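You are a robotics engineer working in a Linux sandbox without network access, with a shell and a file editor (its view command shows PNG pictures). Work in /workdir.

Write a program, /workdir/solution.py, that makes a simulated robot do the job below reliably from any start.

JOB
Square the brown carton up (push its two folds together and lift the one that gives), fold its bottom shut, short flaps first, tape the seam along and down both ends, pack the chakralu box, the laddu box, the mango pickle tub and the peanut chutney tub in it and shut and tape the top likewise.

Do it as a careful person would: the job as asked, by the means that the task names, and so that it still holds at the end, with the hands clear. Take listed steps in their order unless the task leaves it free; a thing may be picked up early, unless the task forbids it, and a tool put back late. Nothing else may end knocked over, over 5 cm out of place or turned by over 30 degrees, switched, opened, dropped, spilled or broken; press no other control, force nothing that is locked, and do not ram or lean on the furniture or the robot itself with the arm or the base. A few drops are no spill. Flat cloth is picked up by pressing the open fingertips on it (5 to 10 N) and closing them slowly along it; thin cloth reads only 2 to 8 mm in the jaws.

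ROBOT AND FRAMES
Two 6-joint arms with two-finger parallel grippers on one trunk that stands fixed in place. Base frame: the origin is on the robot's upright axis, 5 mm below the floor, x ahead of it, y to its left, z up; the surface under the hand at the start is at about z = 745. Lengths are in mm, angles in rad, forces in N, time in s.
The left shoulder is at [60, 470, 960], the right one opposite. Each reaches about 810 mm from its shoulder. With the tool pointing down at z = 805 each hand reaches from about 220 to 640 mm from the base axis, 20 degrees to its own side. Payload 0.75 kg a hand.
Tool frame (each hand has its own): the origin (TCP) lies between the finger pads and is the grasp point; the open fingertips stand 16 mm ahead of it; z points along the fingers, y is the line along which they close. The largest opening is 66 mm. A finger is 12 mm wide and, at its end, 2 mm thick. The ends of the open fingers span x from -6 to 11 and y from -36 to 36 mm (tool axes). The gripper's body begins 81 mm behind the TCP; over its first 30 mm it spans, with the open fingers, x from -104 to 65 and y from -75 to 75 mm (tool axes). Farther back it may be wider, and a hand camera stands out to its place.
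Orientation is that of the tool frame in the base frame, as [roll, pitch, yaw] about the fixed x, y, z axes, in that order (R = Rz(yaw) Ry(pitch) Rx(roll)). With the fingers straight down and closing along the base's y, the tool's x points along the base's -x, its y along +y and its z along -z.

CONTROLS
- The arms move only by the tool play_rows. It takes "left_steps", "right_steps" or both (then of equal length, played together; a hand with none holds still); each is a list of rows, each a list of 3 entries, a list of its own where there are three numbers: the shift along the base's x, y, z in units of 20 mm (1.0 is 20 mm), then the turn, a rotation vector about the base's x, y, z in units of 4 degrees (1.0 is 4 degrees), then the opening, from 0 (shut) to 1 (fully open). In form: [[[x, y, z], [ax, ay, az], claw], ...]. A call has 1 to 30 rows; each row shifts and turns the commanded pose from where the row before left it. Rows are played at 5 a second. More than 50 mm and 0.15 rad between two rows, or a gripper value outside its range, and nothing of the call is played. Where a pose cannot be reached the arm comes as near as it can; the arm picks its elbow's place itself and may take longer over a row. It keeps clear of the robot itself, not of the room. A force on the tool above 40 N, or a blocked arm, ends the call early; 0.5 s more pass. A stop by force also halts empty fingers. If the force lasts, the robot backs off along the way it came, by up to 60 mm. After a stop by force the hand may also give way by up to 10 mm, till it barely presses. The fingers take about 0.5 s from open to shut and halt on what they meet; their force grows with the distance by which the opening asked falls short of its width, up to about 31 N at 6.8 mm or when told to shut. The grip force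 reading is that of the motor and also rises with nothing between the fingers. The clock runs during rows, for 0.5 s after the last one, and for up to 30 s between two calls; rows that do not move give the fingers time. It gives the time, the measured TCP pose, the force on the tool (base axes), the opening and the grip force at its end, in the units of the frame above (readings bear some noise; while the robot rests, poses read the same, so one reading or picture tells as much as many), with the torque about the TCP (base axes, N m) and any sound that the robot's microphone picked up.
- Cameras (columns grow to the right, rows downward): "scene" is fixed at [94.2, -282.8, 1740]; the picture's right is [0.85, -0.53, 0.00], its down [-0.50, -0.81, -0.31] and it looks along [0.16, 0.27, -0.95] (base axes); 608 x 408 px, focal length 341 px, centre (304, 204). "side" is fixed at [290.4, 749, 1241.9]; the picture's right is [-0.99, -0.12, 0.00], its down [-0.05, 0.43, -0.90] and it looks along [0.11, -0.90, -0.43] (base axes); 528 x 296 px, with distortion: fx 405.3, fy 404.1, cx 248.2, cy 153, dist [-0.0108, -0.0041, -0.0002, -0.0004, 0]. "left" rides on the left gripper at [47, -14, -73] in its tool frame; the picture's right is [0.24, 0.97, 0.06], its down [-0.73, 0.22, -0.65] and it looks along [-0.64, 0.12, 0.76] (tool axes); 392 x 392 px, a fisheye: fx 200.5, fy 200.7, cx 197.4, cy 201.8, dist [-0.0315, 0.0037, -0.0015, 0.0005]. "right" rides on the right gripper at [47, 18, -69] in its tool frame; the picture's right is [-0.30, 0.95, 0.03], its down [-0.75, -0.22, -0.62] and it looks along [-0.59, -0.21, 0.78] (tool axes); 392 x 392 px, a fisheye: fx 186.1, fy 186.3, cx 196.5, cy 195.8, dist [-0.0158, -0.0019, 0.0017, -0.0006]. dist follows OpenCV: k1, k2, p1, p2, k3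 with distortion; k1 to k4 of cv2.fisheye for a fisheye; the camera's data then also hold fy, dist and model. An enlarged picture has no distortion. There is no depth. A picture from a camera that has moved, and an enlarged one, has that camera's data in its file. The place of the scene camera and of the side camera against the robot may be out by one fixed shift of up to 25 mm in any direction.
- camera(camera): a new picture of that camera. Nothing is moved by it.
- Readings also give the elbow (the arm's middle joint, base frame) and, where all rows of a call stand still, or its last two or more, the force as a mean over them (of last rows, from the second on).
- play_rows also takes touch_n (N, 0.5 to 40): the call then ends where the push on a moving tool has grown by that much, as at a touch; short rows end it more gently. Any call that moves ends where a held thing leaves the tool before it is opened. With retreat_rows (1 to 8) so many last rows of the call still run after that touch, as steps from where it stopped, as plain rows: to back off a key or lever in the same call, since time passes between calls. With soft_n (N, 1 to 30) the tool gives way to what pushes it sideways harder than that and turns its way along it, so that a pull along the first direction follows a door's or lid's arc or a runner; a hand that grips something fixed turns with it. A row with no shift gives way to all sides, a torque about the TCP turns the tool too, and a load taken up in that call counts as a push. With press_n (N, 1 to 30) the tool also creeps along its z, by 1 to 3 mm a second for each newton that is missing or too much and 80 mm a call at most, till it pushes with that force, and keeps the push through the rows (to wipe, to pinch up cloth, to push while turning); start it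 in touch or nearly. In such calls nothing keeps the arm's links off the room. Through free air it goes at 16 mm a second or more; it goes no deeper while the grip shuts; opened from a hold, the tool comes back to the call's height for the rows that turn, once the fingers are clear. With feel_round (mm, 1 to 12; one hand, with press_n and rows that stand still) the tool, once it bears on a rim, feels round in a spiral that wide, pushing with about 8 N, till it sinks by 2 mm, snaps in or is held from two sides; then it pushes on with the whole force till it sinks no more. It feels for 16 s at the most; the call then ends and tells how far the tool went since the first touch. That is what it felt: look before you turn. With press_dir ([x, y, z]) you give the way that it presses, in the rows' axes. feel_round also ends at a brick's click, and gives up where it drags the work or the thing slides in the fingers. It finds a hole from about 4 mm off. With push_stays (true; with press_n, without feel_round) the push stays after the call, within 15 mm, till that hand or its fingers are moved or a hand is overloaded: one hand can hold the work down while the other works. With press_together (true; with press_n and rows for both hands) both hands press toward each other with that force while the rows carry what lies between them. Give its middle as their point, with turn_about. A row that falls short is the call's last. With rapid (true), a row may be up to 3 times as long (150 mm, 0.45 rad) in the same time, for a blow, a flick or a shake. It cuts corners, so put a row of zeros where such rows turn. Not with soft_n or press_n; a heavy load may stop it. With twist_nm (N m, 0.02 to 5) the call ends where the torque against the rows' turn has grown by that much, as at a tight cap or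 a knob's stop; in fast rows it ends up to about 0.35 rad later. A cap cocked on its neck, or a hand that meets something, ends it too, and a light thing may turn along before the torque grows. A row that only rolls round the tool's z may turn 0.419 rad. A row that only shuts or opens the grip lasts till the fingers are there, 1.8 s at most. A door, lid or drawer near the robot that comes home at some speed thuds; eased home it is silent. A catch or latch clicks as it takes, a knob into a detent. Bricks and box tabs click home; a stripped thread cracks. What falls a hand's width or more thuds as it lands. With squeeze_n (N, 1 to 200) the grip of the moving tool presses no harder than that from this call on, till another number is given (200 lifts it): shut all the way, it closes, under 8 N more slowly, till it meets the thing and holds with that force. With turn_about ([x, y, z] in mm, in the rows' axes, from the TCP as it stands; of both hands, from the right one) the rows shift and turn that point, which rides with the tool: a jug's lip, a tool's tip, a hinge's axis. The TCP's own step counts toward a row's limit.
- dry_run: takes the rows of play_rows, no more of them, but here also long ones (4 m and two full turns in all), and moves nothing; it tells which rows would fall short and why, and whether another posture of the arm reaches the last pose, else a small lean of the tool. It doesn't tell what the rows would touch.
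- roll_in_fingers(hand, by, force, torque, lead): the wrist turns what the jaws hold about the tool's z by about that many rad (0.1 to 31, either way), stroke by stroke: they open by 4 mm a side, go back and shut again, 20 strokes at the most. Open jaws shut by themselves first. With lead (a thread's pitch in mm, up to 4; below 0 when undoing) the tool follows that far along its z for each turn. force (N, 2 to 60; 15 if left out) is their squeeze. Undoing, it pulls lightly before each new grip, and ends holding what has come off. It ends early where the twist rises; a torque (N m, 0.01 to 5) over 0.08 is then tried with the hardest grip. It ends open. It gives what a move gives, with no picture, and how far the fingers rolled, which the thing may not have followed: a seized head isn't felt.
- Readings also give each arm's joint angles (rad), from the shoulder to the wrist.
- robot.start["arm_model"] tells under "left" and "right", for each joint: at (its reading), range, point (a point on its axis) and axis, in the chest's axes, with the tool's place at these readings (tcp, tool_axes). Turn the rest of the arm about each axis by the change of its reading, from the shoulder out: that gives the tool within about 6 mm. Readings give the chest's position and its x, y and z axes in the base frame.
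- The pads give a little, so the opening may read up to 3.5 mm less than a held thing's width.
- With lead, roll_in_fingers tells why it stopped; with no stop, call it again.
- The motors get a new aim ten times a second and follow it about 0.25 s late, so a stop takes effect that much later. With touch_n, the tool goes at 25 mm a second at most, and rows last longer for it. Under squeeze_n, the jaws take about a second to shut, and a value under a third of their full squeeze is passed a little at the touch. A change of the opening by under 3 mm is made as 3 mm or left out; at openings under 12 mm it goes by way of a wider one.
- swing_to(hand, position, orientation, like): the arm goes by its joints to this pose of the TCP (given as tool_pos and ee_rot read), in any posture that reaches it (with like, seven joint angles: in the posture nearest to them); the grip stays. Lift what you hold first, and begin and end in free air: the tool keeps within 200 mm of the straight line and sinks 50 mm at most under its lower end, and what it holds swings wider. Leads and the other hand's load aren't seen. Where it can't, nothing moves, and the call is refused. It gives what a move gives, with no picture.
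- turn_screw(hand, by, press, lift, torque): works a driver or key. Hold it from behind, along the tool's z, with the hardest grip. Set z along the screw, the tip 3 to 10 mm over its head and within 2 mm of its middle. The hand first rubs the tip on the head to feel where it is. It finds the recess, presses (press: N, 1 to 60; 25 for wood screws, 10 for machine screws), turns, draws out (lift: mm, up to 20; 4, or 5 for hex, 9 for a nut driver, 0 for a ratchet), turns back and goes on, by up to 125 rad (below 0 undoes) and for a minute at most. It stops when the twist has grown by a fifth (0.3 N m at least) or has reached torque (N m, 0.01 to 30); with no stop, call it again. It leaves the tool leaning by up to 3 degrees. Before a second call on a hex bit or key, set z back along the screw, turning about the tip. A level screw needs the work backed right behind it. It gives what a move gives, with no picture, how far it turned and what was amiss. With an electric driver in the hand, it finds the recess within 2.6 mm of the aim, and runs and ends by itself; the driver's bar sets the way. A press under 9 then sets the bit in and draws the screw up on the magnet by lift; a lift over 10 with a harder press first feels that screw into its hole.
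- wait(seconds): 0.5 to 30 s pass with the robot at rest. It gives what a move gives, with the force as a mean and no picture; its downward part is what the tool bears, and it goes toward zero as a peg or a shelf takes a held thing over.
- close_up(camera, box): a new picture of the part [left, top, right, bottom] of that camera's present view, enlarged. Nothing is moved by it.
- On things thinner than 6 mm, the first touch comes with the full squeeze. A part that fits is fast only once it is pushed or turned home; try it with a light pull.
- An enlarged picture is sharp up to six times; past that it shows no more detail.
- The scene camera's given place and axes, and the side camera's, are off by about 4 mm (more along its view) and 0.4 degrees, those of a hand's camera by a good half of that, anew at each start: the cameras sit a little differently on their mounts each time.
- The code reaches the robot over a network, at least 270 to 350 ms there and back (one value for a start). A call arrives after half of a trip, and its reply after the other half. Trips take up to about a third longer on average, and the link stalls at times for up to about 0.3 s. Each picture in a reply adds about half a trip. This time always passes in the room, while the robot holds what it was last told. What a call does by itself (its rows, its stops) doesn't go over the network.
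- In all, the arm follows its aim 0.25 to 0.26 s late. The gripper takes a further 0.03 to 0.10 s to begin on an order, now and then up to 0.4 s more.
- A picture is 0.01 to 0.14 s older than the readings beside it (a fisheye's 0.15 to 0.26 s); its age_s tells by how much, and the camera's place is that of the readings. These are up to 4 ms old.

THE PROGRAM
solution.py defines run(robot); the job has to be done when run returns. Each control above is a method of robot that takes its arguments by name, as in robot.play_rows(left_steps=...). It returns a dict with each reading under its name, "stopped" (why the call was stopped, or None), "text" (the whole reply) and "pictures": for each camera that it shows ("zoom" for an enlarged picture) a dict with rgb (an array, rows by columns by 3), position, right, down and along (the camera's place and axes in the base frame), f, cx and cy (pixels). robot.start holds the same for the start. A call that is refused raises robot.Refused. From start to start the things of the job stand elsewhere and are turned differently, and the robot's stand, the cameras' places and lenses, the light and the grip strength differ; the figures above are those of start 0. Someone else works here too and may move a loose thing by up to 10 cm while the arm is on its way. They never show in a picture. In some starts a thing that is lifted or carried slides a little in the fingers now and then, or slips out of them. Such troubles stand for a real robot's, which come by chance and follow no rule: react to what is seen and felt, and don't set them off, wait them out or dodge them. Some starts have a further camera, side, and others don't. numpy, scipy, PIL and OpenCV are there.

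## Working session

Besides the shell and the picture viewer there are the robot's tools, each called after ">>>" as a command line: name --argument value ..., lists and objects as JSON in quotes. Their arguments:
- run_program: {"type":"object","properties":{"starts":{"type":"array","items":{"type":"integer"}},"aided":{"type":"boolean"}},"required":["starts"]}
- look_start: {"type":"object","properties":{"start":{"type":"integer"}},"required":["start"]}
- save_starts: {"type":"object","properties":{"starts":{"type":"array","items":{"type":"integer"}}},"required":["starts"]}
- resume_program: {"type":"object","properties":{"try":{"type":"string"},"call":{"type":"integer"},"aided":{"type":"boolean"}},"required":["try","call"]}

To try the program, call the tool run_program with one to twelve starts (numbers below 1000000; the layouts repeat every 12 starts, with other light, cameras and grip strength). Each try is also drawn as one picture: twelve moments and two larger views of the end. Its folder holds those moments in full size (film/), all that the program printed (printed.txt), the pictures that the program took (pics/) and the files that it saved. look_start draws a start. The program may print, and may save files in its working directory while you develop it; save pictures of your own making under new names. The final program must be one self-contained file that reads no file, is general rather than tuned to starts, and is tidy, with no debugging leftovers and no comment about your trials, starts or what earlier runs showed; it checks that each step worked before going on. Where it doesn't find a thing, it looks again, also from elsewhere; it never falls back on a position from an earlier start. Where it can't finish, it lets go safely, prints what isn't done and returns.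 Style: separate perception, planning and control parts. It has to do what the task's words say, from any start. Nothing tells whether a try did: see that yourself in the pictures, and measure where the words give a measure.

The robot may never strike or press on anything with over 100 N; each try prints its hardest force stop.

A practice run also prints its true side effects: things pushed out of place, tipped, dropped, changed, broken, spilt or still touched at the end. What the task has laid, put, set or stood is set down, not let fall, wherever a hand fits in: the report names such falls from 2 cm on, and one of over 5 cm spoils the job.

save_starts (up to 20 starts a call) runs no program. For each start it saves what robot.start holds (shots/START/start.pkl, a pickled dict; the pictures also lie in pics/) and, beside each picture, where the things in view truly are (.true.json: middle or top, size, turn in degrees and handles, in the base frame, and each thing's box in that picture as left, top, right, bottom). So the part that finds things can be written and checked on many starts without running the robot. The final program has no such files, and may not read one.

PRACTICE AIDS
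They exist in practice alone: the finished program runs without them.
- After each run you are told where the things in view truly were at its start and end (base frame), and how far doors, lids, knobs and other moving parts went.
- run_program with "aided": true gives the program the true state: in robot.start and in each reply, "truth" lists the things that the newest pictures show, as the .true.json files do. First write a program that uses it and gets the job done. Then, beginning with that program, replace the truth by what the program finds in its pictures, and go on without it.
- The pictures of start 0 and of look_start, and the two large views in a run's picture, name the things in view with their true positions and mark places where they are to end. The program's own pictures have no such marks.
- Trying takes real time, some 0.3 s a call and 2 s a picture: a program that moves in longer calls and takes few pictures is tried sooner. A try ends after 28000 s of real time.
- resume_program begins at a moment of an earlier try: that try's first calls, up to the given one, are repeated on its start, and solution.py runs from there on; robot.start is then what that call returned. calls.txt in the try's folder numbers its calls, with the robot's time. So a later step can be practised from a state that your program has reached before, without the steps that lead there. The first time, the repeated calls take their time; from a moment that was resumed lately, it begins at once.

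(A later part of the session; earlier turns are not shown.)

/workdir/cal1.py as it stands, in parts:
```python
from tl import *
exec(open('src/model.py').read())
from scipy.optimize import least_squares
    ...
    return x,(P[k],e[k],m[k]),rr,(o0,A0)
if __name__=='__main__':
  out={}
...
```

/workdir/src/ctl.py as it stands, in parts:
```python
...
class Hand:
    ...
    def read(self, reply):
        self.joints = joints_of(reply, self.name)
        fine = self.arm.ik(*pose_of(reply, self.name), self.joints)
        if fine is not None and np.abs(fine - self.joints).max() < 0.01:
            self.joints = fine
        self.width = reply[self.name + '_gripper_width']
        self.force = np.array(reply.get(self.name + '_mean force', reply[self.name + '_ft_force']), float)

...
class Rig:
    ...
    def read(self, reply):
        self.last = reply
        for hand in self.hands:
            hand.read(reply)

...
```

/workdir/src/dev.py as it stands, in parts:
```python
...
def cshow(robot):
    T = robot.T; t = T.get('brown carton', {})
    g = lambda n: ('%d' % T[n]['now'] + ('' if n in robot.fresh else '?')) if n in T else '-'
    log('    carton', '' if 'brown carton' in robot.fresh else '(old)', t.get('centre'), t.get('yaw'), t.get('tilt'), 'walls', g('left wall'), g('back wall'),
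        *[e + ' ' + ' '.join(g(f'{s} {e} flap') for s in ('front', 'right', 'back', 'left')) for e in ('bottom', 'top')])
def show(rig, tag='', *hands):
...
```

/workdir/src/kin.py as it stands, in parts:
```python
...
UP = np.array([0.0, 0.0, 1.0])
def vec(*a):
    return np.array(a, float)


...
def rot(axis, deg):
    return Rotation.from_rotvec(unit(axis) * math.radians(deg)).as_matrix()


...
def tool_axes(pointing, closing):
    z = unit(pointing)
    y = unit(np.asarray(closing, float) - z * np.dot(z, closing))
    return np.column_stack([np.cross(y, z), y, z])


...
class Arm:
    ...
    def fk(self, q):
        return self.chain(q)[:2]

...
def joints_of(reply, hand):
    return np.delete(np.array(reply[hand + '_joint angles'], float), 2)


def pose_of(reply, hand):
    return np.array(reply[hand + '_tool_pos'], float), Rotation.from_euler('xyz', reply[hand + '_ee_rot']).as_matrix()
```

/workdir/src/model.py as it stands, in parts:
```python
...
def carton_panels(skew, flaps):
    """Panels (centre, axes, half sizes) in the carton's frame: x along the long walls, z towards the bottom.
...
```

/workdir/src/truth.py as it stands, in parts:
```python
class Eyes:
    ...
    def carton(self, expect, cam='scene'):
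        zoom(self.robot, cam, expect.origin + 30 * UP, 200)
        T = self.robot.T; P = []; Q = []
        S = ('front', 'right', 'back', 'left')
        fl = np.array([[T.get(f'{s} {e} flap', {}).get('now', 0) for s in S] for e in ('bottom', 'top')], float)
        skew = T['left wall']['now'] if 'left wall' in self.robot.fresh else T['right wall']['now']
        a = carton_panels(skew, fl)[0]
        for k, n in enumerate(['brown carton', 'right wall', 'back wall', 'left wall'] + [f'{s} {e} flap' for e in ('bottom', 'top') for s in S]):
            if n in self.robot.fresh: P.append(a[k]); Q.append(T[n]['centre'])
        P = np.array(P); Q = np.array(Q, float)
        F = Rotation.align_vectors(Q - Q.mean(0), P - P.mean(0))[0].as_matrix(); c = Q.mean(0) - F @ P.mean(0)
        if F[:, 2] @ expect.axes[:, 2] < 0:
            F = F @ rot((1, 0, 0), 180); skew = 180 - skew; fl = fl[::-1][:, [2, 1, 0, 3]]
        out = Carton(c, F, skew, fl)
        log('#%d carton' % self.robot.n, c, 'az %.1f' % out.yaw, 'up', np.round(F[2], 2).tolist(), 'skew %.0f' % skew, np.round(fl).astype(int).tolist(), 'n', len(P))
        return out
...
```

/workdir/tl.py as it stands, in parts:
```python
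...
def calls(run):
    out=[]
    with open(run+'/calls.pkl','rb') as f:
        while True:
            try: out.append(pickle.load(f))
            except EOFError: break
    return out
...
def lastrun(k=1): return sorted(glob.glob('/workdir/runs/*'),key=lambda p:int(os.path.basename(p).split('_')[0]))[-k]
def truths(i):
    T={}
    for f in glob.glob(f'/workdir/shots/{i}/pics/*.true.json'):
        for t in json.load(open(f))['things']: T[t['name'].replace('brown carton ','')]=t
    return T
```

View /workdir/v/m.png

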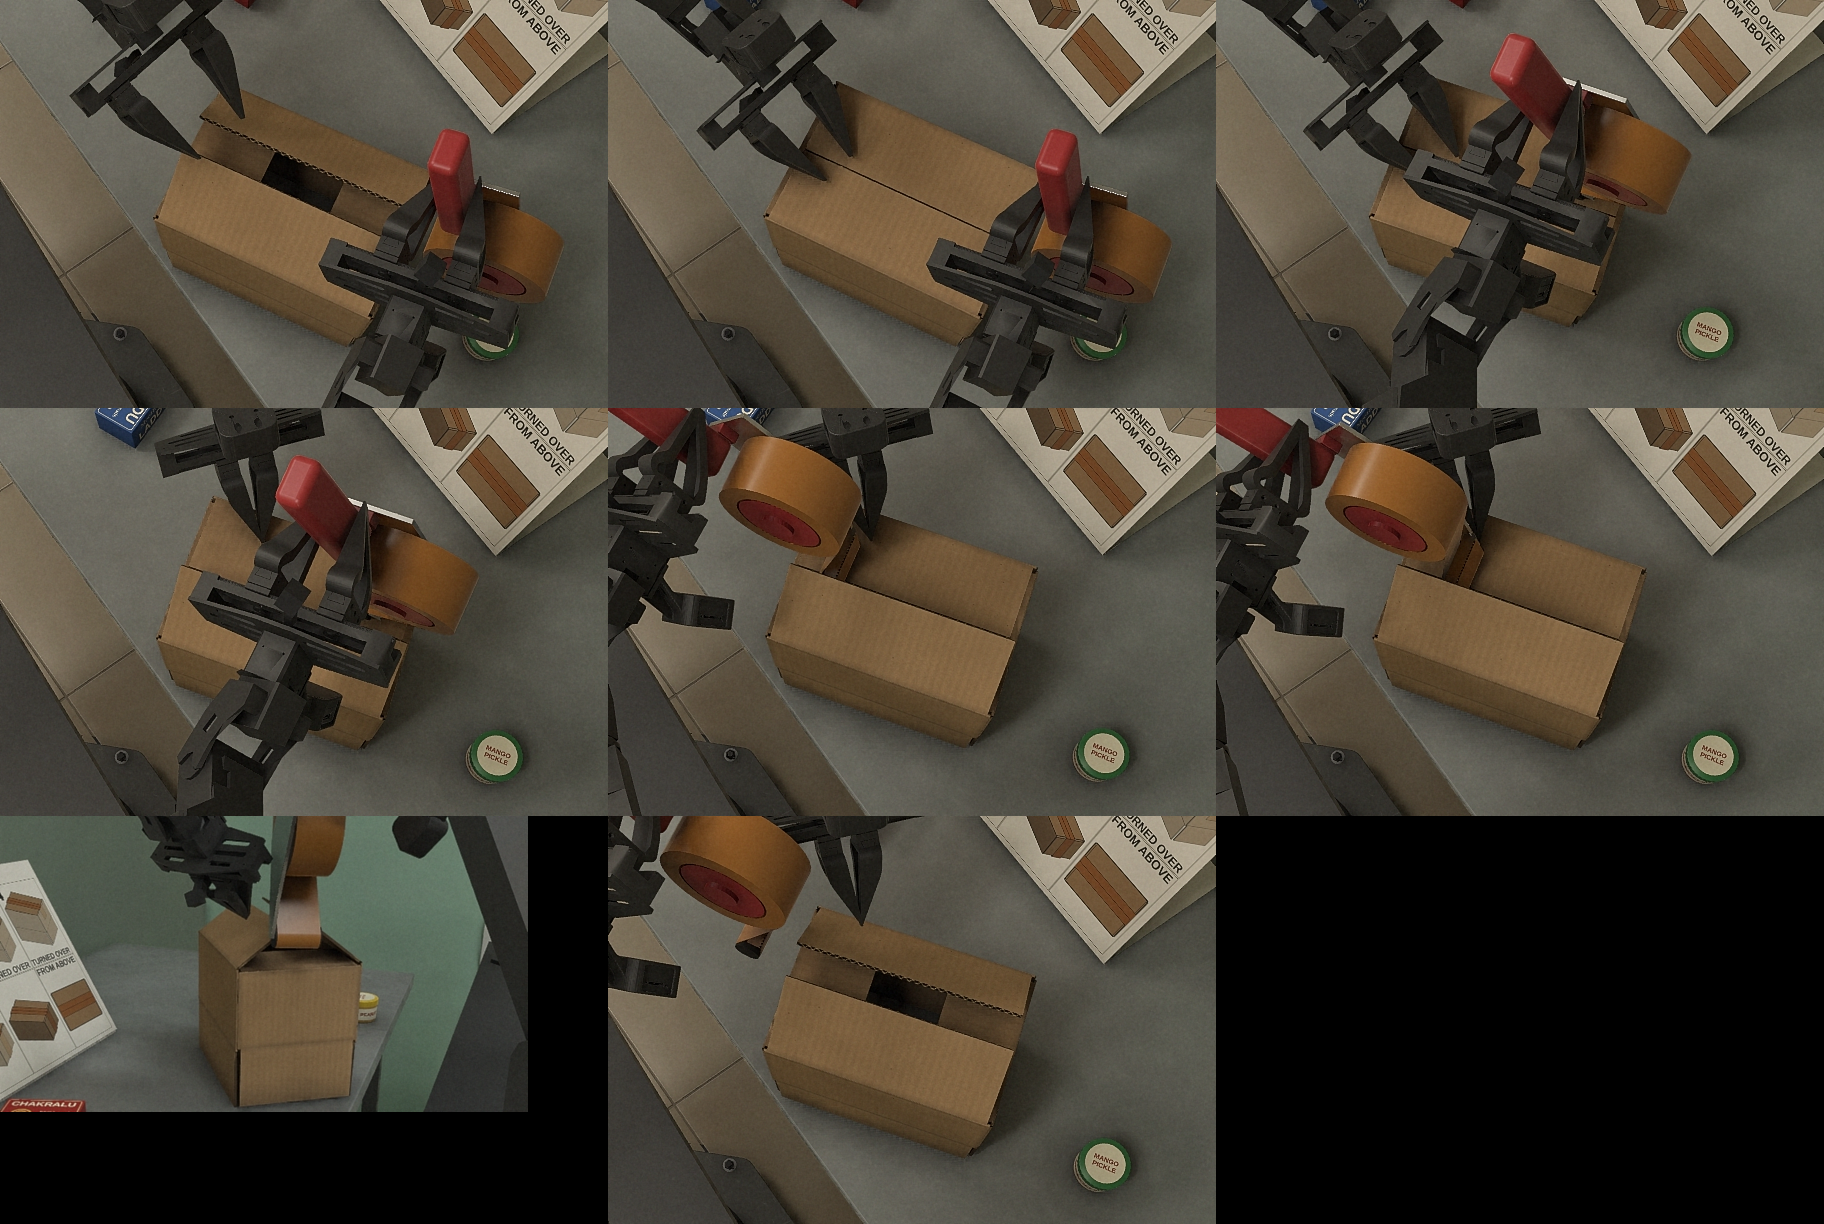

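```bash
cd /workdir && python3 - <<'E'
from tl import *
for run in ('054','036','035'):
  print(run)
  for n,name,kw,r in calls(f'runs/{run}_start11'):
    T={t['name']:t for t in r.get('truth') or []}
    g=T.get('red tape gun')
    if 'right_tool_pos' in r: last=r
    if g or r.get('heard'):
        p,R=pose_of(last,'right')
        print(n,name,r.get('heard'),last['right_gripper_width'],last['right_grasp_force'], g and ((np.array(g['centre'])-p)@R, (np.array(g['handles'][0])-p)@R if g.get('handles') else None, g['yaw'],g.get('tilt')))
E
cat src/e_tape1.py src/e_tape2.py; grep -v choose runs/036_start11/log.txt | cut -c1-200
```

```text
054
0 start None 21.8 33.6 (array([-59. ,  14. ,  -7.4]), array([34.5, -1.5, -9.3]), 0.0, 90)
94 play_rows None 21.8 32.7 (array([-60.3,  18.1,  -8. ]), array([ 33.1,   4.2, -11.3]), -54.0, 73)
95 swing_to None 21.8 32.8 (array([-58.9,  19.2,  -7. ]), array([ 35.3,   5.4, -11.6]), -73.0, 77)
96 play_rows None 21.8 33.1 (array([-55.2,  18.4,  -6.2]), array([ 38.8,   4.1, -11.6]), -49.0, 92)
97 play_rows None 21.8 33.2 (array([-55.2,  18.6,  -6.3]), array([ 38.7,   4.2, -11.5]), -49.0, 92)
98 play_rows None 21.8 33.0 (array([-55.2,  18.6,  -6.2]), array([ 38.7,   4.2, -11.5]), -49.0, 92)
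99 close_up None 21.8 33.0 (array([-55.2,  18.6,  -6.2]), array([ 38.7,   4.2, -11.5]), -49.0, 92)
100 play_rows None 21.8 32.7 (array([-55.1,  18.6,  -6.2]), array([ 38.8,   4.3, -11.5]), -49.0, 92)
101 close_up None 21.8 32.7 (array([-55.1,  18.6,  -6.2]), array([ 38.8,   4.3, -11.5]), -49.0, 92)
102 play_rows None 21.8 33.2 (array([-56.2,  20.7,  -0.2]), array([ 36. ,   3.1, -14.7]), -35.0, 100)
103 play_rows None 21.8 33.0 (array([-56. ,  19.9,  -0.4]), array([ 35.4,   2.8, -14.8]), -35.0, 99)
104 play_rows None 21.8 33.1 (array([-56.7,  20.5,  -0.6]), array([ 35.9,   2.9, -14.4]), -35.0, 99)
105 play_rows None 21.8 33.1 (array([-56.6,  21. ,  -0.3]), array([ 35.9,   3. , -14.5]), -33.0, 100)
106 play_rows None 21.8 32.3 (array([-56.9,  20.4,  -1. ]), array([ 35.4,   2.6, -15.3]), -31.0, 100)
107 play_rows None 21.8 33.1 (array([-57.5,  18.8,  -0.8]), array([ 34.7,   3.8, -14.9]), -27.0, 102)
108 play_rows None 21.8 33.2 (array([-57.5,  19.3,  -1.1]), array([ 34.9,   3.1, -15.1]), -26.0, 102)
109 play_rows None 21.8 33.0 (array([-57.8,  19.1,  -0.9]), array([ 34.6,   3.2, -14.7]), -26.0, 102)
110 close_up None 21.8 33.0 (array([-57.8,  19.1,  -0.9]), array([ 34.6,   3.2, -14.7]), -26.0, 102)
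111 play_rows None 21.8 33.2 (array([-58.2,  19.9,  -0.2]), array([ 34.4,   3.3, -14.9]), -26.0, 102)
112 play_rows None 21.8 32.7 (array([-58. ,  19.9,  -0.2]), array([ 34.5,   3. , -14.8]), -24.0, 103)
113 play_rows None 21.8 33.0 (array([-57.9,  19.9,  -0.3]), array([ 34.7,   3.2, -14.9]), -24.0, 103)
114 close_up None 21.8 33.0 (array([-57.9,  19.9,  -0.3]), array([ 34.7,   3.2, -14.9]), -24.0, 103)
115 play_rows None 21.8 32.9 (array([-58.2,  20.2,   0.5]), array([ 33.5,   3.3, -14.8]), -29.0, 103)
116 play_rows None 21.8 32.6 (array([-58.7,  21.1,   0.7]), array([ 33.5,   3.4, -15.4]), -32.0, 103)
117 play_rows None 21.8 32.5 (array([-59.4,  21.1,   1.9]), array([ 32.8,   3.1, -15.1]), -34.0, 104)
118 play_rows None 21.8 32.8 (array([-60.5,  20.6,   1.4]), array([ 31.4,   3. , -15.7]), -36.0, 104)
119 play_rows None 21.8 33.3 (array([-60.8,  21.6,   1. ]), array([ 31.1,   2.4, -15.8]), -39.0, 103)
120 play_rows None 22.6 33.0 (array([-59.7,  24.1,  -4. ]), array([ 32.4,   1.6, -11.8]), -50.0, 96)
121 play_rows None 22.6 33.3 (array([-60.3,  24.2,  -7.1]), array([ 31.6,   1.6, -10.3]), -54.0, 92)
122 close_up None 22.6 33.3 (array([-60.3,  24.2,  -7.1]), array([ 31.6,   1.6, -10.3]), -54.0, 92)
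123 play_rows None 22.6 33.3 (array([-60.4,  24.4,  -7.6]), array([ 32.2,   1.3, -10.1]), -54.0, 92)
124 play_rows None 22.6 33.1 (array([-60. ,  24.1,  -7.5]), array([ 32.1,   2.1, -10.5]), -54.0, 92)
125 play_rows None 22.6 33.2 (array([-60.4,  24.9,  -7.6]), array([ 32.5,   1.5, -10.1]), -54.0, 92)
126 play_rows None 22.6 33.5 (array([-59.8,  24.5,  -8.4]), array([ 32.8,   2. , -10. ]), -53.0, 93)
127 play_rows None 22.9 32.8 (array([-58.4,  27.2,  -7.7]), array([32.4,  0.8, -9.7]), -54.0, 93)
128 play_rows None 24.1 32.8 (array([-56.2,  30.6,  -8.2]), array([33.2, -1.3, -9.7]), -54.0, 93)
129 close_up None 24.1 32.8 (array([-56.9,  29.9,  -8.3]), array([33.2, -1.3, -9.7]), -54.0, 93)
130 play_rows None 24.4 33.1 (array([-55.4,  32.4,  -8.1]), array([33. , -1.8, -9.6]), -55.0, 92)
131 play_rows None 24.8 32.3 (array([-56.4,  31.8,  -8.1]), array([32.8, -2.2, -9.3]), -55.0, 92)
132 play_rows None 22.2 32.8 (array([-64.4,  14.9,  -8.2]), array([ 29.8,   5.3, -10.8]), -54.0, 92)
133 play_rows None 22.2 33.5 (array([-65.2,  14.4,  -8.2]), array([ 29.8,   5.2, -10.8]), -54.0, 92)
134 close_up None 22.2 33.5 (array([-65.2,  14.4,  -8.2]), array([ 29.4,   5.6, -10. ]), -54.0, 92)
135 close_up None 22.2 33.5 (array([-65.2,  14.4,  -8.2]), array([ 29.4,   5.6, -10. ]), -54.0, 92)
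036
0 start None 21.8 32.8 (array([-58.4,  20.7,  -8.9]), array([ 36. ,   5.5, -13.5]), -47.0, 94)
143 close_up None 21.8 32.8 (array([-58.4,  20.7,  -8.9]), array([ 36. ,   5.5, -13.5]), -47.0, 94)
144 play_rows None 21.8 32.4 (array([-58.5,  20.9,  -9. ]), array([ 36.1,   4.8, -13. ]), -47.0, 94)
145 close_up None 21.8 32.4 (array([-58.5,  20.9,  -9. ]), array([ 36.1,   4.8, -13. ]), -47.0, 94)
146 play_rows None 21.8 33.1 (array([-58.5,  20.9,  -9. ]), array([ 36.1,   4.8, -13. ]), -47.0, 94)
147 play_rows None 21.8 32.8 (array([-58.4,  20.7,  -9.9]), array([ 36.1,   5.1, -13. ]), -47.0, 94)
148 play_rows rip, rip 21.8 33.1 (array([-60.4,  21.3, -10.4]), array([ 33.2,   4.6, -12.2]), -61.0, 92)
149 play_rows rip, rip 21.8 32.9 (array([-62.6,  18.6, -10.6]), array([ 31.4,   3.8, -11.3]), -64.0, 90)
150 close_up None 21.8 32.9 (array([-62. ,  19.4, -10.6]), array([ 31.4,   3.8, -11.3]), -64.0, 90)
151 play_rows None 21.8 32.5 (array([-63.2,  17.6, -11.2]), array([ 30.9,   3.2, -11. ]), -65.0, 90)
152 close_up None 21.8 32.5 (array([-63.2,  17.6, -11.2]), array([ 30.9,   3.2, -11. ]), -65.0, 90)
153 play_rows None 21.8 32.4 (array([-62.7,  17.8, -10.8]), array([ 31.5,   4.1, -11.1]), -65.0, 90)
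154 close_up None 21.8 32.4 (array([-62.7,  17.8, -10.8]), array([ 31.5,   4.1, -11.1]), -65.0, 90)
155 play_rows snap 21.8 33.0 (array([-62.5,  18.1, -11.9]), array([ 31.6,   3.6, -11.4]), -66.0, 88)
156 close_up None 21.8 33.0 (array([-62.5,  18.1, -11.9]), array([ 31.6,   3.6, -11.4]), -66.0, 88)
157 play_rows None 21.8 33.1 (array([-62.9,  18.7, -11.2]), array([ 31.8,   4. , -11.3]), -65.0, 89)
158 close_up None 21.8 33.1 (array([-63.5,  17.9, -11.2]), array([ 31.1,   4.6, -11.7]), -65.0, 89)
159 play_rows None 21.8 33.1 (array([-62.6,  17.4, -11.2]), array([ 31.7,   3.9, -10.9]), -61.0, 92)
160 close_up None 21.8 33.1 (array([-61.8,  18. , -11.1]), array([ 31.7,   3.9, -10.9]), -61.0, 92)
161 close_up None 21.8 33.1 (array([-61.8,  18. , -11.1]), array([ 31.7,   3.9, -10.9]), -61.0, 92)
035
0 start None 21.8 33.6 (array([-56. ,  18.6,  -8.4]), array([ 38.2,   4.8, -13.9]), -37.0, 93)
131 close_up None 21.8 33.6 (array([-56. ,  18.6,  -8.4]), array([ 38.2,   4.8, -13.9]), -37.0, 93)
132 play_rows None 21.8 32.7 (array([-55.6,  18.8,  -8.5]), array([ 37.7,   4.1, -14.5]), -35.0, 93)
133 close_up None 21.8 32.7 (array([-55.6,  18.8,  -8.5]), array([ 38.7,   4.7, -13.6]), -34.0, 93)
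134 play_rows None 21.8 32.8 (array([-56. ,  20.2,  -8.3]), array([ 37.5,   3.5, -14.2]), -46.0, 93)
135 close_up None 21.8 32.8 (array([-55.9,  19.3,  -7.9]), array([ 37.5,   3.5, -14.2]), -45.0, 93)
136 play_rows None 21.8 33.0 (array([-56. ,  20.5,  -8.7]), array([ 37.5,   3.7, -14.5]), -46.0, 93)
137 close_up None 21.8 33.0 (array([-56. ,  20.5,  -8.7]), array([ 37.5,   3.7, -14.5]), -46.0, 93)
138 play_rows rip 21.8 32.7 (array([-56.7,  20.1,  -9.5]), array([ 36.6,   5.5, -13.7]), -48.0, 94)
139 close_up None 21.8 32.7 (array([-56.7,  20.1,  -9.5]), array([ 36.6,   5.5, -13.7]), -48.0, 94)
140 play_rows rip, rip 21.8 32.6 (array([-58.5,  20.9,  -8.8]), array([ 35.9,   5.7, -13.3]), -47.0, 94)
141 close_up None 21.8 32.6 (array([-58.5,  20.9,  -8.8]), array([ 35.9,   5.7, -13.3]), -47.0, 94)
142 camera None 21.8 32.6 (array([-58.5,  20.9,  -8.8]), array([ 35.9,   5.7, -13.3]), -47.0, 94)
def run(robot):
    robot, rig = boot(robot); L, Rt = rig.hands
    def look(cam='side'):
        zoom(robot, cam, vec(455, -90, 920), 150); tshow(robot, 'red tape gun'); return true_carton(rig)
    c, F = look('scene'); F = rot(UP, math.degrees(math.atan2(F[1, 0], F[0, 0]))); at, gun = helpers(c, F)
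    known = set(robot.T)
    rig.move({Rt: gun(126, 5, 85)}, speed=20); show(rig, '', Rt); look('scene')
    rig.move({Rt: gun(112, 5, 85)}, speed=20); show(rig, '', Rt); look('scene')
    rig.move({Rt: gun(112, 48, 85)}, speed=20); show(rig, '', Rt); look('scene')
    rig.trace({Rt: [gun(110, 58, 82), gun(100, 60, 80), gun(70, 54, 80)]}, speed=20); show(rig, '', Rt); look('scene')
    rig.trace({Rt: [gun(20, 54, 80)]}, speed=20); show(rig, '', Rt); look('scene'); robot.camera(camera='right')
    log(set(robot.T) - known)
    mark(rig, 'half')
def run(robot):
    robot, rig = boot(robot); L, Rt = rig.hands
    def look(cam='side'):
        zoom(robot, cam, vec(440, -60, 900), 160); return true_carton(rig)
    c, F = look('scene'); F = rot(UP, math.degrees(math.atan2(F[1, 0], F[0, 0]))); at, gun = helpers(c, F)
    def go(u, z, p, speed=15):
        rig.move({Rt: gun(u, z, p, -5)}, speed=speed, turn=12)
        q, R = Rt.pose; log((u, z, round(p)), F.T @ (q + R @ DOWN.T @ (ROLLER - GL) - c), F.T @ Rt.force)
    hold = lambda u, v, z, grip: at((u, v, z), (0.85, -0.3, -0.43), (0.33, 0.94, 0), grip)
    pin = lambda z: at((-70, 52, z), (0.45, -0.55, -0.7), (0.77, 0.63, 0), 0)
    rig.move({L: hold(-75, 0, 25, 0.5)}, speed=30)
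    go(135, -25, 85); go(95, -25, 85)
    for z in (-10, 0, 10, 20, 30, 40, 50): go(95, z, 85)
    go(95, 60, 83); go(80, 50, 80)
    for u in (70, 60, 50, 40): go(u, 42, 80)
    rig.move({L: hold(-75, 0, 80, 0.5)}, speed=30); rig.move({L: pin(75)}); rig.move({L: pin(30)}, speed=30); show(rig, '', L)
    look('scene'); mark(rig, 'pin')
    for u in range(20, -101, 20): go(u, 42, np.interp(u, [-100, 40], [48, 80]))
    look('scene')
    for u, z in ((-115, 42), (-122, 40), (-116, 33), (-104, 25), (-102, 15), (-102, 5)): go(u, z, 48)
    look()
    go(-130, 5, 48); go(-150, 15, 48); go(-160, 100, 48, 40)
    rig.move({L: pin(100)}); look(); look('scene')
    mark(rig, 'taped')
    red tape gun  centre [466.0, -101.0, 1081.0] yaw -47.0 tilt 94 handles [[446.0, -72.0, 1170.0]]
    carton [441.5 -58.6 868.1] az -66.0 up [0.0, -0.0, 1.0] skew 87.8 [[90, 90, 90, 90], [1, 0, 2, 0]] n 10 res 0.6
    red tape gun  centre [466.0, -101.0, 1081.0] yaw -47.0 tilt 94 handles [[446.0, -71.0, 1170.0]]
    carton [441.5 -58.6 868.1] az -66.0 up [0.0, -0.0, 1.0] skew 87.8 [[90, 90, 90, 90], [1, 0, 2, 0]] n 10 res 0.6
#148 play_rows heard: rip, rip
#149 play_rows heard: rip, rip
#149  r [ 355.3  155.7 1074.9] err [-0.5 -2.4 12.5] [ 0.8 -0.7  0.1] F [ -4.1 -21.1  -3.1] w 21.8
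    red tape gun  centre [374.0, 101.0, 1054.0] yaw -64.0 tilt 90 handles [[336.0, 179.0, 1092.0]]
    carton [441.5 -58.7 868.1] az -66.0 up [0.0, -0.0, 1.0] skew 87.8 [[90, 90, 90, 90], [1, 0, 2, 0]] n 10 res 0.7
== mark end call 150
#151  r [ 341.8  187.1 1057.2] err [-0.1 -2.  10.8] [ 1.1 -0.3  0.2] F [1.5 0.8 0.2] w 21.8
    red tape gun  centre [360.0, 132.0, 1034.0] yaw -65.0 tilt 90 handles [[323.0, 210.0, 1074.0]]
    carton [443.5 -63.4 868.1] az -65.6 up [0.0, 0.0, 1.0] skew 87.8 [[90, 90, 90, 90], [1, 0, 2, 0]] n 10 res 0.7
#153  r [ 345.   181.2 1011.7] err [ 0.6 -2.5  3.3] [ 0.5 -0.1  0.1] F [ 2.2 21.  -7.7] w 21.8
    red tape gun  centre [363.0, 126.0, 989.0] yaw -65.0 tilt 90 handles [[326.0, 204.0, 1029.0]]
    carton [445.9 -70.4 868.1] az -65.2 up [-0.0, -0.0, 1.0] skew 87.8 [[90, 90, 90, 90], [1, 0, 2, 0]] n 10 res 0.7
== mark down call 154
#155 play_rows heard: snap | stops so far: 1, the hardest at 40 N | stopped in row 4 (right hand): the force on the tool passed its limit at 40 N (the readings are from after the stop); the commanded 
#155  r [347.7 178.4 996.1] err [0. 0. 0.] [0. 0. 0.] F [ -3.8 -17.4  -2.3] w 21.8
    red tape gun  centre [364.0, 123.0, 972.0] yaw -66.0 tilt 88 handles [[329.0, 201.0, 1014.0]]
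    carton [445.9 -70.4 868.1] az -65.2 up [-0.0, -0.0, 1.0] skew 87.8 [[90, 90, 90, 90], [1, 0, 2, 0]] n 10 res 0.7
#157 play_rows stops so far: 2, the hardest at 40 N | stopped in row 6 (right hand): the force on the tool passed its limit at 40 N (the readings are from after the stop); the commanded pose is now th
#157  r [ 350.6  179.6 1002.9] err [0. 0. 0.] [0. 0. 0.] F [-0.8 -4.8 -3.1] w 21.8
    red tape gun  centre [368.0, 125.0, 975.0] yaw -65.0 tilt 89 handles [[332.0, 200.0, 1022.0]]
    carton [445.9 -70.4 868.1] az -65.2 up [-0.0, -0.0, 1.0] skew 87.8 [[90, 90, 90, 90], [1, 0, 2, 0]] n 10 res 0.7
#159 play_rows stops so far: 2, the hardest at 40 N
#159  r [ 336.   196.3 1081. ] err [-2.1 -1.4 32.1] [ 2.  -1.7  0.4] F [ -1.1 -10.2  -0.1] w 21.8
    red tape gun  centre [351.0, 152.0, 1039.0] yaw -61.0 tilt 92 handles [[320.0, 211.0, 1106.0]]
    carton [445.9 -70.4 868.1] az -65.2 up [-0.0, -0.0, 1.0] skew 87.8 [[90, 90, 90, 90], [1, 0, 2, 0]] n 10 res 0.7
    red tape gun  centre [351.0, 152.0, 1039.0] yaw -61.0 tilt 92 handles [[320.0, 211.0, 1106.0]]
    carton [445.9 -70.4 868.1] az -65.2 up [-0.0, -0.0, 1.0] skew 87.8 [[90, 90, 90, 90], [1, 0, 2, 0]] n 10 res 0.7
```

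```bash
cd /workdir && cat > tr.py <<'E'
# per-call truth of carton and gun roller in a run
from tl import *
exec(open('src/model.py').read())
S=('front','right','back','left')
def carton(T):
    fl=np.array([[T.get(f'{s} {e} flap',{}).get('now',0) for s in S] for e in('bottom','top')],float)
    sk=[T[k]['now'] for k in('left wall','right wall') if k in T]
    if not sk: return None
    a=carton_panels(sk[0],fl)[0]; P=[];Q=[]
    for k,n in enumerate(['brown carton','right wall','back wall','left wall']+[f'{s} {e} flap' for e in('bottom','top') for s in S]):
        if n in T: P.append(a[k]);Q.append(T[n]['centre'])
    P=np.array(P);Q=np.array(Q,float)
    F=Rotation.align_vectors(Q-Q.mean(0),P-P.mean(0))[0].as_matrix(); c=Q.mean(0)-F@P.mean(0)
    if F[2,2]<0: F=F@rot((1,0,0),180); fl=fl[::-1][:,[2,1,0,3]]
    return c,F,fl
if __name__=='__main__':
  for n,name,kw,r in calls(sys.argv[1] if len(sys.argv)>1 else lastrun()):
    T={t['name'].replace('brown carton ',''):t for t in r.get('truth') or []}
    g=T.get('red tape gun'); C=carton(T)
    if not(g and C) or name not in('play_rows','start'): continue
    c,F,fl=C; gc=np.array(g['centre']); h=np.array(g['handles'][0])
    from scipy.optimize import least_squares
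    A=lambda x: rot(UP,x[0])@rot((0,1,0),x[1])@rot((1,0,0),x[2])
    az=math.degrees(math.atan2(F[1,0],F[0,0]))
    x=least_squares(lambda x:np.r_[gc+A(x)@vec(-94,-14.5,-3)-h,(x[0]-g['yaw'])*1,np.degrees(np.arccos(A(x)[2,2]))-g['tilt']],[g['yaw'],65,90+g['yaw']-az]).x
    G=F.T@A(x); ro=F.T@(gc-c)+G@vec(141.5,-50.5,2)
    print(n,c,'az %.1f'%az,np.round(fl[0]),'roller',ro,'axis yaw %.1f tilt %.1f pitch %.1f'%(np.degrees(G[0,2]),np.degrees(G[2,2]),np.degrees(math.atan2(-G[2,0],G[0,0]))),r.get('heard') or '')
E
python3 tr.py runs/054_start11; python3 tr.py runs/037_start11;  python3 tr.py runs/035_start11
```

```text
0 [411.3 -57.2 868.2] az -58.6 [53. 87. 52.  0.] roller [452.1 -24.9  83.3] axis yaw -48.0 tilt -0.3 pitch 4.2 
94 [411.3 -57.2 868.2] az -58.6 [53. 87. 52. 87.] roller [379.6  32.3 219.4] axis yaw 9.4 tilt 17.0 pitch 10.9 
96 [411.3 -57.2 868.2] az -58.6 [53. 87. 52. 87.] roller [155.7   8.4  -8.5] axis yaw 6.3 tilt -1.3 pitch 72.3 
97 [411.3 -57.2 868.2] az -58.6 [53. 87. 52. 87.] roller [155.7   8.4  -8.5] axis yaw 6.3 tilt -1.3 pitch 72.3 
98 [411.3 -57.2 868.2] az -58.6 [53. 87. 52. 87.] roller [155.7   8.3  -8.7] axis yaw 6.3 tilt -1.3 pitch 72.3 
100 [413.3 -57.7 868.1] az -59.0 [90. 90. 90. 90.] roller [154.2   7.9  -8.4] axis yaw 6.7 tilt -1.3 pitch 72.3 
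102 [417.5 -44.3 868.2] az -52.9 [90. 90. 90. 90.] roller [132.7  12.6  -5.9] axis yaw -3.7 tilt -9.4 pitch 67.3 
103 [417.7 -43.4 868.1] az -52.7 [90. 90. 90. 90.] roller [130.8  10.5  12.2] axis yaw -2.0 tilt -8.6 pitch 67.1 
104 [417.7 -43.4 868.1] az -52.7 [90. 90. 90. 90.] roller [130.9  10.9  31.2] axis yaw -2.7 tilt -8.8 pitch 67.1 
105 [417.7 -43.4 868.1] az -52.7 [90. 90. 90. 90.] roller [129.3  13.2  56.6] axis yaw -2.8 tilt -9.8 pitch 67.1 
106 [417.7 -43.4 868.1] az -52.7 [90. 90. 90. 90.] roller [120.3  13.7  64.5] axis yaw -2.6 tilt -9.8 pitch 68.6 
107 [417.7 -43.4 868.1] az -52.7 [90. 90. 90. 90.] roller [103.   19.8  66.3] axis yaw -3.2 tilt -11.6 pitch 69.4 
108 [417.7 -43.4 868.1] az -52.7 [90. 90. 90. 90.] roller [87.5 23.1 66.5] axis yaw -1.6 tilt -11.8 pitch 68.3 
109 [417.7 -43.4 868.1] az -52.7 [90. 90. 90. 90.] roller [67.1 26.  66.5] axis yaw -1.6 tilt -11.8 pitch 68.3 
111 [417.8 -43.3 868.1] az -52.7 [64. 90. 90. 90.] roller [68.5 26.5 66.4] axis yaw -0.7 tilt -11.7 pitch 67.9 
112 [417.  -43.6 868.2] az -53.3 [53. 90. 90. 90.] roller [66.6 30.8 67.1] axis yaw -1.7 tilt -13.2 pitch 68.2 
113 [417.  -43.6 868.2] az -53.3 [53. 90. 90. 90.] roller [66.6 30.8 67.1] axis yaw -1.7 tilt -13.2 pitch 68.2 
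115 [417.5 -43.2 868.2] az -53.5 [53. 90. 90. 90.] roller [48.7 33.1 67.6] axis yaw -0.5 tilt -12.8 pitch 64.1 
116 [417.5 -43.2 868.2] az -53.5 [53. 90. 90. 90.] roller [31.2 36.  68.3] axis yaw 0.6 tilt -12.8 pitch 59.5 
117 [417.5 -43.1 868.1] az -53.4 [53. 90. 90. 90.] roller [11.4 41.2 68.9] axis yaw 0.2 tilt -13.7 pitch 55.4 
118 [417.5 -43.1 868.1] az -53.4 [53. 90. 90. 90.] roller [-9.5 43.8 68.2] axis yaw 0.7 tilt -13.6 pitch 52.1 
119 [417.5 -43.1 868.1] az -53.4 [53. 90. 90. 90.] roller [-20.2  44.8  69.3] axis yaw 1.2 tilt -12.7 pitch 47.0 
120 [417.5 -43.1 868.1] az -53.4 [53. 90. 90. 90.] roller [-37.9  22.9  67.4] axis yaw -0.6 tilt -5.7 pitch 42.4 
121 [417.5 -43.1 868.1] az -53.4 [53. 90. 90. 90.] roller [-65.8  11.1  66.3] axis yaw -0.7 tilt -1.7 pitch 39.8 
123 [417.5 -43.1 868.1] az -53.4 [53. 90. 90. 90.] roller [-80.3  10.7  66.7] axis yaw -1.0 tilt -1.7 pitch 39.6 
124 [417.5 -43.1 868.1] az -53.4 [53. 90. 90. 90.] roller [-88.3  12.8  66.3] axis yaw -0.7 tilt -1.7 pitch 39.8 
125 [417.5 -43.1 868.1] az -53.4 [53. 90. 90. 90.] roller [-81.3  10.9  66.9] axis yaw -0.6 tilt -1.6 pitch 39.4 
126 [417.5 -43.1 868.1] az -53.4 [53. 90. 90. 90.] roller [-70.4  10.7  66.7] axis yaw -1.0 tilt -2.8 pitch 38.9 
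127 [417.5 -43.1 868.1] az -53.4 [53. 90. 90. 90.] roller [-57.2  11.5  67.3] axis yaw -0.7 tilt -2.6 pitch 34.3 
128 [417.5 -43.1 868.1] az -53.4 [53. 90. 90. 90.] roller [-48.8  10.9  67.8] axis yaw -1.0 tilt -2.7 pitch 30.3 
130 [417.5 -43.1 868.1] az -53.4 [53. 90. 90. 90.] roller [-70.2  11.2  66.8] axis yaw -1.4 tilt -1.7 pitch 29.7 
131 [417.5 -43.1 868.1] az -53.4 [53. 90. 90. 90.] roller [-94.1  12.   65.7] axis yaw -1.9 tilt -1.8 pitch 31.5 
132 [417.5 -43.1 868.1] az -53.4 [53. 90. 90. 90.] roller [-143.3   14.    96. ] axis yaw -1.2 tilt -1.4 pitch 56.3 
133 [415.1 -43.1 868.2] az -52.5 [53. 88. 53. 88.] roller [-142.6   17.9   94.8] axis yaw -2.1 tilt -1.5 pitch 56.8 
0 [441.5 -58.8 868.1] az -66.0 [90. 90. 90. 90.] roller [154.    6.    4.5] axis yaw 6.0 tilt -2.8 pitch 83.8 
132 [441.5 -58.8 868.1] az -66.0 [90. 90. 90. 90.] roller [154.    6.    4.5] axis yaw 6.0 tilt -2.8 pitch 83.8 
133 [441.5 -58.8 868.1] az -66.0 [90. 90. 90. 90.] roller [138.3  -2.5  13.4] axis yaw 9.1 tilt -2.1 pitch 83.7 
134 [441.5 -58.8 868.1] az -66.0 [90. 90. 90. 90.] roller [131.5   1.8  15.7] axis yaw 5.7 tilt -2.8 pitch 82.3 
135 [441.5 -58.8 868.1] az -66.0 [90. 90. 90. 90.] roller [132.5   2.3  14.6] axis yaw 6.7 tilt -2.5 pitch 80.0 
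136 [441.5 -58.6 868.1] az -66.0 [90. 90. 90. 90.] roller [132.1   2.8  14.6] axis yaw 6.0 tilt -2.2 pitch 77.8 rip
137 [441.5 -58.6 868.1] az -66.0 [90. 90. 90. 90.] roller [131.5   4.   15.2] axis yaw 3.2 tilt -2.6 pitch 76.0 
139 [441.5 -58.6 868.1] az -66.0 [90. 90. 90. 90.] roller [133.    3.8  20.9] axis yaw 5.5 tilt -2.0 pitch 75.0 
140 [441.5 -58.5 868.1] az -65.9 [90. 90. 90. 90.] roller [132.3   4.7  30.9] axis yaw 4.0 tilt -2.3 pitch 75.3 
141 [441.5 -58.5 868.4] az -65.9 [90. 90. 90. 90.] roller [133.    4.4  40.5] axis yaw 5.3 tilt -2.3 pitch 75.2 rip
143 [441.5 -58.5 868.1] az -65.9 [90. 90. 90. 90.] roller [130.5   4.2  36. ] axis yaw 4.5 tilt -2.6 pitch 75.9 
144 [441.5 -58.5 868.1] az -65.9 [90. 90. 90. 90.] roller [130.5   4.2  26. ] axis yaw 4.5 tilt -2.6 pitch 75.9 
145 [441.5 -58.5 868.1] az -65.9 [90. 90. 90. 90.] roller [131.3   3.1  15.9] axis yaw 6.1 tilt -2.3 pitch 75.6 
146 [441.5 -58.5 868.1] az -65.9 [90. 90. 90. 90.] roller [132.4   4.2   4.8] axis yaw 5.1 tilt -2.6 pitch 75.2 
148 [441.5 -58.5 868.1] az -65.9 [90. 90. 90. 90.] roller [146.7   1.2   1.8] axis yaw 9.1 tilt -3.1 pitch 83.4 snap
0 [441.5 -58.8 868.1] az -66.0 [90. 90. 90. 90.] roller [154.    6.    4.5] axis yaw 6.0 tilt -2.8 pitch 83.8 
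132 [441.5 -58.8 868.1] az -66.0 [90. 90. 90. 90.] roller [132.1   6.3   6.3] axis yaw 7.4 tilt -3.1 pitch 83.5 
134 [441.5 -58.8 868.1] az -66.0 [90. 90. 90. 90.] roller [133.6   7.3   4.6] axis yaw 6.7 tilt -2.5 pitch 80.0 
136 [441.5 -58.3 868.7] az -66.0 [90. 90. 90. 90.] roller [132.6   5.6  45.1] axis yaw 6.7 tilt -2.6 pitch 80.4 
138 [441.5 -58.6 868.1] az -66.0 [90. 90. 90. 90.] roller [79.4  9.  64.7] axis yaw 4.7 tilt -3.2 pitch 77.5 rip
140 [441.5 -58.7 868.1] az -66.0 [90. 90. 90. 90.] roller [30.7  9.3 63.8] axis yaw 6.2 tilt -3.1 pitch 77.5 rip, rip
```

```bash
cd /workdir && cat src/e_gun.py | head -40; python3 - <<'E'
from tl import *
for i in range(12):
    g=truths(i)['red tape gun']; print(i, rot(UP,-g['yaw'])@(np.array(g['handles'][0])-g['centre']), g['size'], g['yaw'], g.get('tilt'))
A=Arm('right'); off=np.radians([.1,-.6,0,.7,-.9,1.4])
for run in ('053','054','034'):
  for n,name,kw,r in calls(f'runs/{run}_start11'):
    T={t['name']:t for t in r.get('truth') or []}
    g=T.get('red tape gun')
    if g and 'right_tool_pos' in r and r['right_gripper_width']<26 and r['right_gripper_width']>20 and (n<101 or n>131 or run=='034'):
        q=joints_of(r,'right'); p,R=A.fk(q+off); G=R@tool_axes((0,0,-1),(0,1,0)).T; p=p+[-1.6,-2.5,-2.7]
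        print(run,n,np.degrees(q).round(),'yaw %.1f'%np.degrees(np.arctan2(G[1,0],G[0,0])),g['yaw'],'tilt %.1f'%np.degrees(np.arccos(G[2,2])),g['tilt'],'pitch %.1f'%np.degrees(np.arcsin(-G[2,0])),(np.array(g['centre'])-p)@G,(np.array(g['handles'][0])-p)@G)
E
```

```text
def run(robot):
    robot, rig = boot(robot); L, Rt = rig.hands
    def look(cam='side'):
        zoom(robot, cam, vec(445, -70, 920), 170); return true_carton(rig)
    c, F = look('scene'); F = rot(UP, math.degrees(math.atan2(F[1, 0], F[0, 0]))); at, gun = helpers(c, F)
    hold = lambda z, grip: at((-75, 0, z), (0.85, -0.3, -0.43), (0.33, 0.94, 0), grip)
    rig.begin(L, [hold(115, 0.8), hold(40, 0.5)]); rig.jaws({L: 0.8})
    t = robot.T['red tape gun']; g = np.array(t['centre']); G = rot(UP, t['yaw'])
    grasp = g + G @ GL; R = G @ DOWN
    nl = vec(141.5, -61, -29); nose = g + G @ nl
    way = []
    for a in range(5, 76, 5):
        Gk = G @ rot((0, 1, 0), 20 * math.sin(math.radians(a))) @ rot((1, 0, 0), a)
        way.append((nose + Gk @ (GL - nl), Gk @ DOWN))
    Gk = G @ rot((0, 1, 0), 20) @ rot((1, 0, 0), 90)
    top = (nose + Gk @ (GL - nl) + 60 * UP, Gk @ DOWN)
    rig.begin(Rt, [(grasp + UP * 70, R), (grasp, R)] + way + [top], skip=('red tape gun',))
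    rig.jaws({Rt: 0.7}); rig.move({Rt: (grasp, R, 0.7)}, speed=60)
    rig.jaws({Rt: 0}); show(rig, 'shut', Rt)
    Rt.load = DOWN.T @ (vec(20, 0, -3) - GL), 1.5
    rig.trace({Rt: way}, speed=60, turn=20)
    Rt.load = Rt.load[0], 2.5
    rig.move({Rt: top}, speed=60, turn=20); show(rig, 'lifted', Rt)
    del rig.room.things['red tape gun']; Rt.cargo = gun_cargo()
    goal = [q for q in Rt.arm.solutions(gun(160, 60, 85)[0] - Rt.base, gun(160, 60, 85)[1]) if q[4] < 0][0]
    log(np.degrees(Rt.aim), np.degrees(goal))
    via = np.radians([0, -5, 92, 90, 0, 0]); via[5] = (goal[5] + Rt.aim[5]) / 2
    for a, b in ((Rt.aim, via), (via, goal)):
        qs = np.linspace(a, b, 8); log(100 * Rt.arm.frames(qs)[1][:, 2, 2], rig.room.clearance(Rt, qs))
    via[4] = 0.25; rig.move({Rt: Rt.place(via)}); log(np.degrees(Rt.aim)); rig.leap(Rt, via * vec(1, 1, 1, 1, -1, 1)); rig.swing({Rt: goal})
    rig.move({Rt: gun(150, 5, 85)})
    show(rig, 'ready'); look('scene'); robot.camera(camera='right')
    mark(rig, 'gun')
    rig.trace({L: [hold(80, 0.8), hold(60, 0.6), hold(40, 0.5)]}, speed=30); show(rig, '', L); look('scene')
    mark(rig, 'held')
0 [-93.6 -17.9   0. ] [307.0, 125.0, 58.0] -39.0 0Traceback (most recent call last):
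  File "<stdin>", line 3, in <module>
KeyError: 'red tape gun'
```

```bash
cd /workdir && python3 - <<'E'
from tl import *
for i in range(12):
    g=truths(i).get('red tape gun')
    if g: print(i, rot(UP,-g['yaw'])@(np.array(g['handles'][0])-g['centre']), g['size'], g['yaw'], g.get('tilt'))
A=Arm('right'); off=np.radians([.1,-.6,0,.7,-.9,1.4])
for run in ('053','054','034'):
  for n,name,kw,r in calls(f'runs/{run}_start11'):
    T={t['name']:t for t in r.get('truth') or []}
    g=T.get('red tape gun')
    if g and 'right_tool_pos' in r and r['right_gripper_width']<26 and r['right_gripper_width']>20 and (n<97 or n>131 or run=='034'):
        q=joints_of(r,'right'); p,R=A.fk(q+off); G=R@tool_axes((0,0,-1),(0,1,0)).T; p=p+[-1.6,-2.5,-2.7]
        print(run,n,np.degrees(q).round(),'yaw %.1f'%np.degrees(np.arctan2(G[1,0],G[0,0])),g['yaw'],'tilt %.1f'%np.degrees(np.arccos(G[2,2])),g['tilt'],'pitch %.1f'%np.degrees(np.arcsin(-G[2,0])),(np.array(g['centre'])-p)@G,(np.array(g['handles'][0])-p)@G)
E
```

```text
0 [-93.6 -17.9   0. ] [307.0, 125.0, 58.0] -39.0 0
2 [-93.5 -18.5   0. ] [307.0, 125.0, 58.0] 74.0 0
3 [-94.5 -17.2   0. ] [307.0, 125.0, 58.0] 44.0 0
6 [-93.  -17.8   0. ] [307.0, 125.0, 58.0] 48.0 0
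9 [-93.3 -17.    0. ] [307.0, 125.0, 58.0] -45.0 0
11 [-94.2 -18.    0. ] [307.0, 125.0, 58.0] -3.0 0
053 92 [  4.  26. 116.  -1.  39.   6.] yaw -3.5 -2.0 tilt 0.2 0 pitch -0.2 [53.2 17.8  5.7] [-39.9  -0.8   6. ]
053 93 [-26.  37. 109.  70. 104. -38.] yaw -2.8 0.0 tilt 89.9 90 pitch 21.0 [56.1 14.6  4.3] [-37.1  -1.9   7.8]
054 0 [-26.  37. 109.  70. 104. -38.] yaw -2.8 0.0 tilt 89.9 90 pitch 21.0 [56.1 14.6  4.3] [-37.1  -1.9   7.8]
054 94 [25.  1. 98. 54. 15. 43.] yaw -56.1 -54.0 tilt 73.6 73 pitch 11.1 [58.1 17.3  2.6] [-34.8   0.2   6.9]
054 95 [ 32.   4. 109.  32. -11.  97.] yaw -74.9 -73.0 tilt 77.2 77 pitch 38.2 [59.3 15.5  3. ] [-34.5  -1.5   7. ]
054 96 [ 39.   8. 122.  11. -39. 154.] yaw -56.7 -49.0 tilt 90.5 92 pitch 74.0 [59.  16.7  3.5] [-34.5  -0.8   7.1]
054 132 [ 82.  36.  58.  87. -49.  58.] yaw -57.6 -54.0 tilt 90.3 92 pitch 55.8 [63.2 11.8  3.4] [-30.5  -1.5   6.9]
054 133 [ 82.  36.  58.  87. -49.  58.] yaw -57.9 -54.0 tilt 90.1 92 pitch 55.9 [63.5 11.7  3.2] [-31.   -1.3   6.9]
034 120 [  4.  27. 116.  -1.  39.   6.] yaw -3.0 -2.0 tilt 0.3 0 pitch 0.1 [54.8 17.8  8.3] [-38.3  -1.1   8. ]
034 121 [-29.  46.  93.  56. 100. -36.] yaw -3.1 -1.0 tilt 75.5 75 pitch 19.1 [56.5 14.7  6.2] [-37.3  -2.4   9.8]
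034 122 [-32.  44.  95.  67. 110. -33.] yaw -2.8 0.0 tilt 89.8 90 pitch 20.2 [56.4 14.7  6.2] [-37.3  -2.7   9.8]
034 123 [-0. -5. 92. 90. 16. 61.] yaw -68.0 -66.0 tilt 93.7 95 pitch 62.5 [65.  18.2  8.2] [-28.7   0.6   9.6]
034 124 [  0.  -5.  91.  88. -13.  63.] yaw -95.3 -93.0 tilt 94.1 96 pitch 63.8 [65.5 17.3  8.6] [-28.5   0.6   9.5]
034 125 [ 32.   1. 115.  18. -26. 157.] yaw -57.0 -41.0 tilt 90.8 92 pitch 85.3 [63.4 16.2  8.3] [-29.2  -0.4   9.6]
034 126 [ 34.   6. 120.  16. -36. 160.] yaw -58.5 -42.0 tilt 90.7 92 pitch 85.2 [63.6 15.5  8.8] [-30.1  -0.8  10.3]
034 129 [ 34.   6. 120.  16. -37. 161.] yaw -55.6 -40.0 tilt 90.9 92 pitch 85.2 [63.4 16.3  8.9] [-29.3  -1.    9.5]
```

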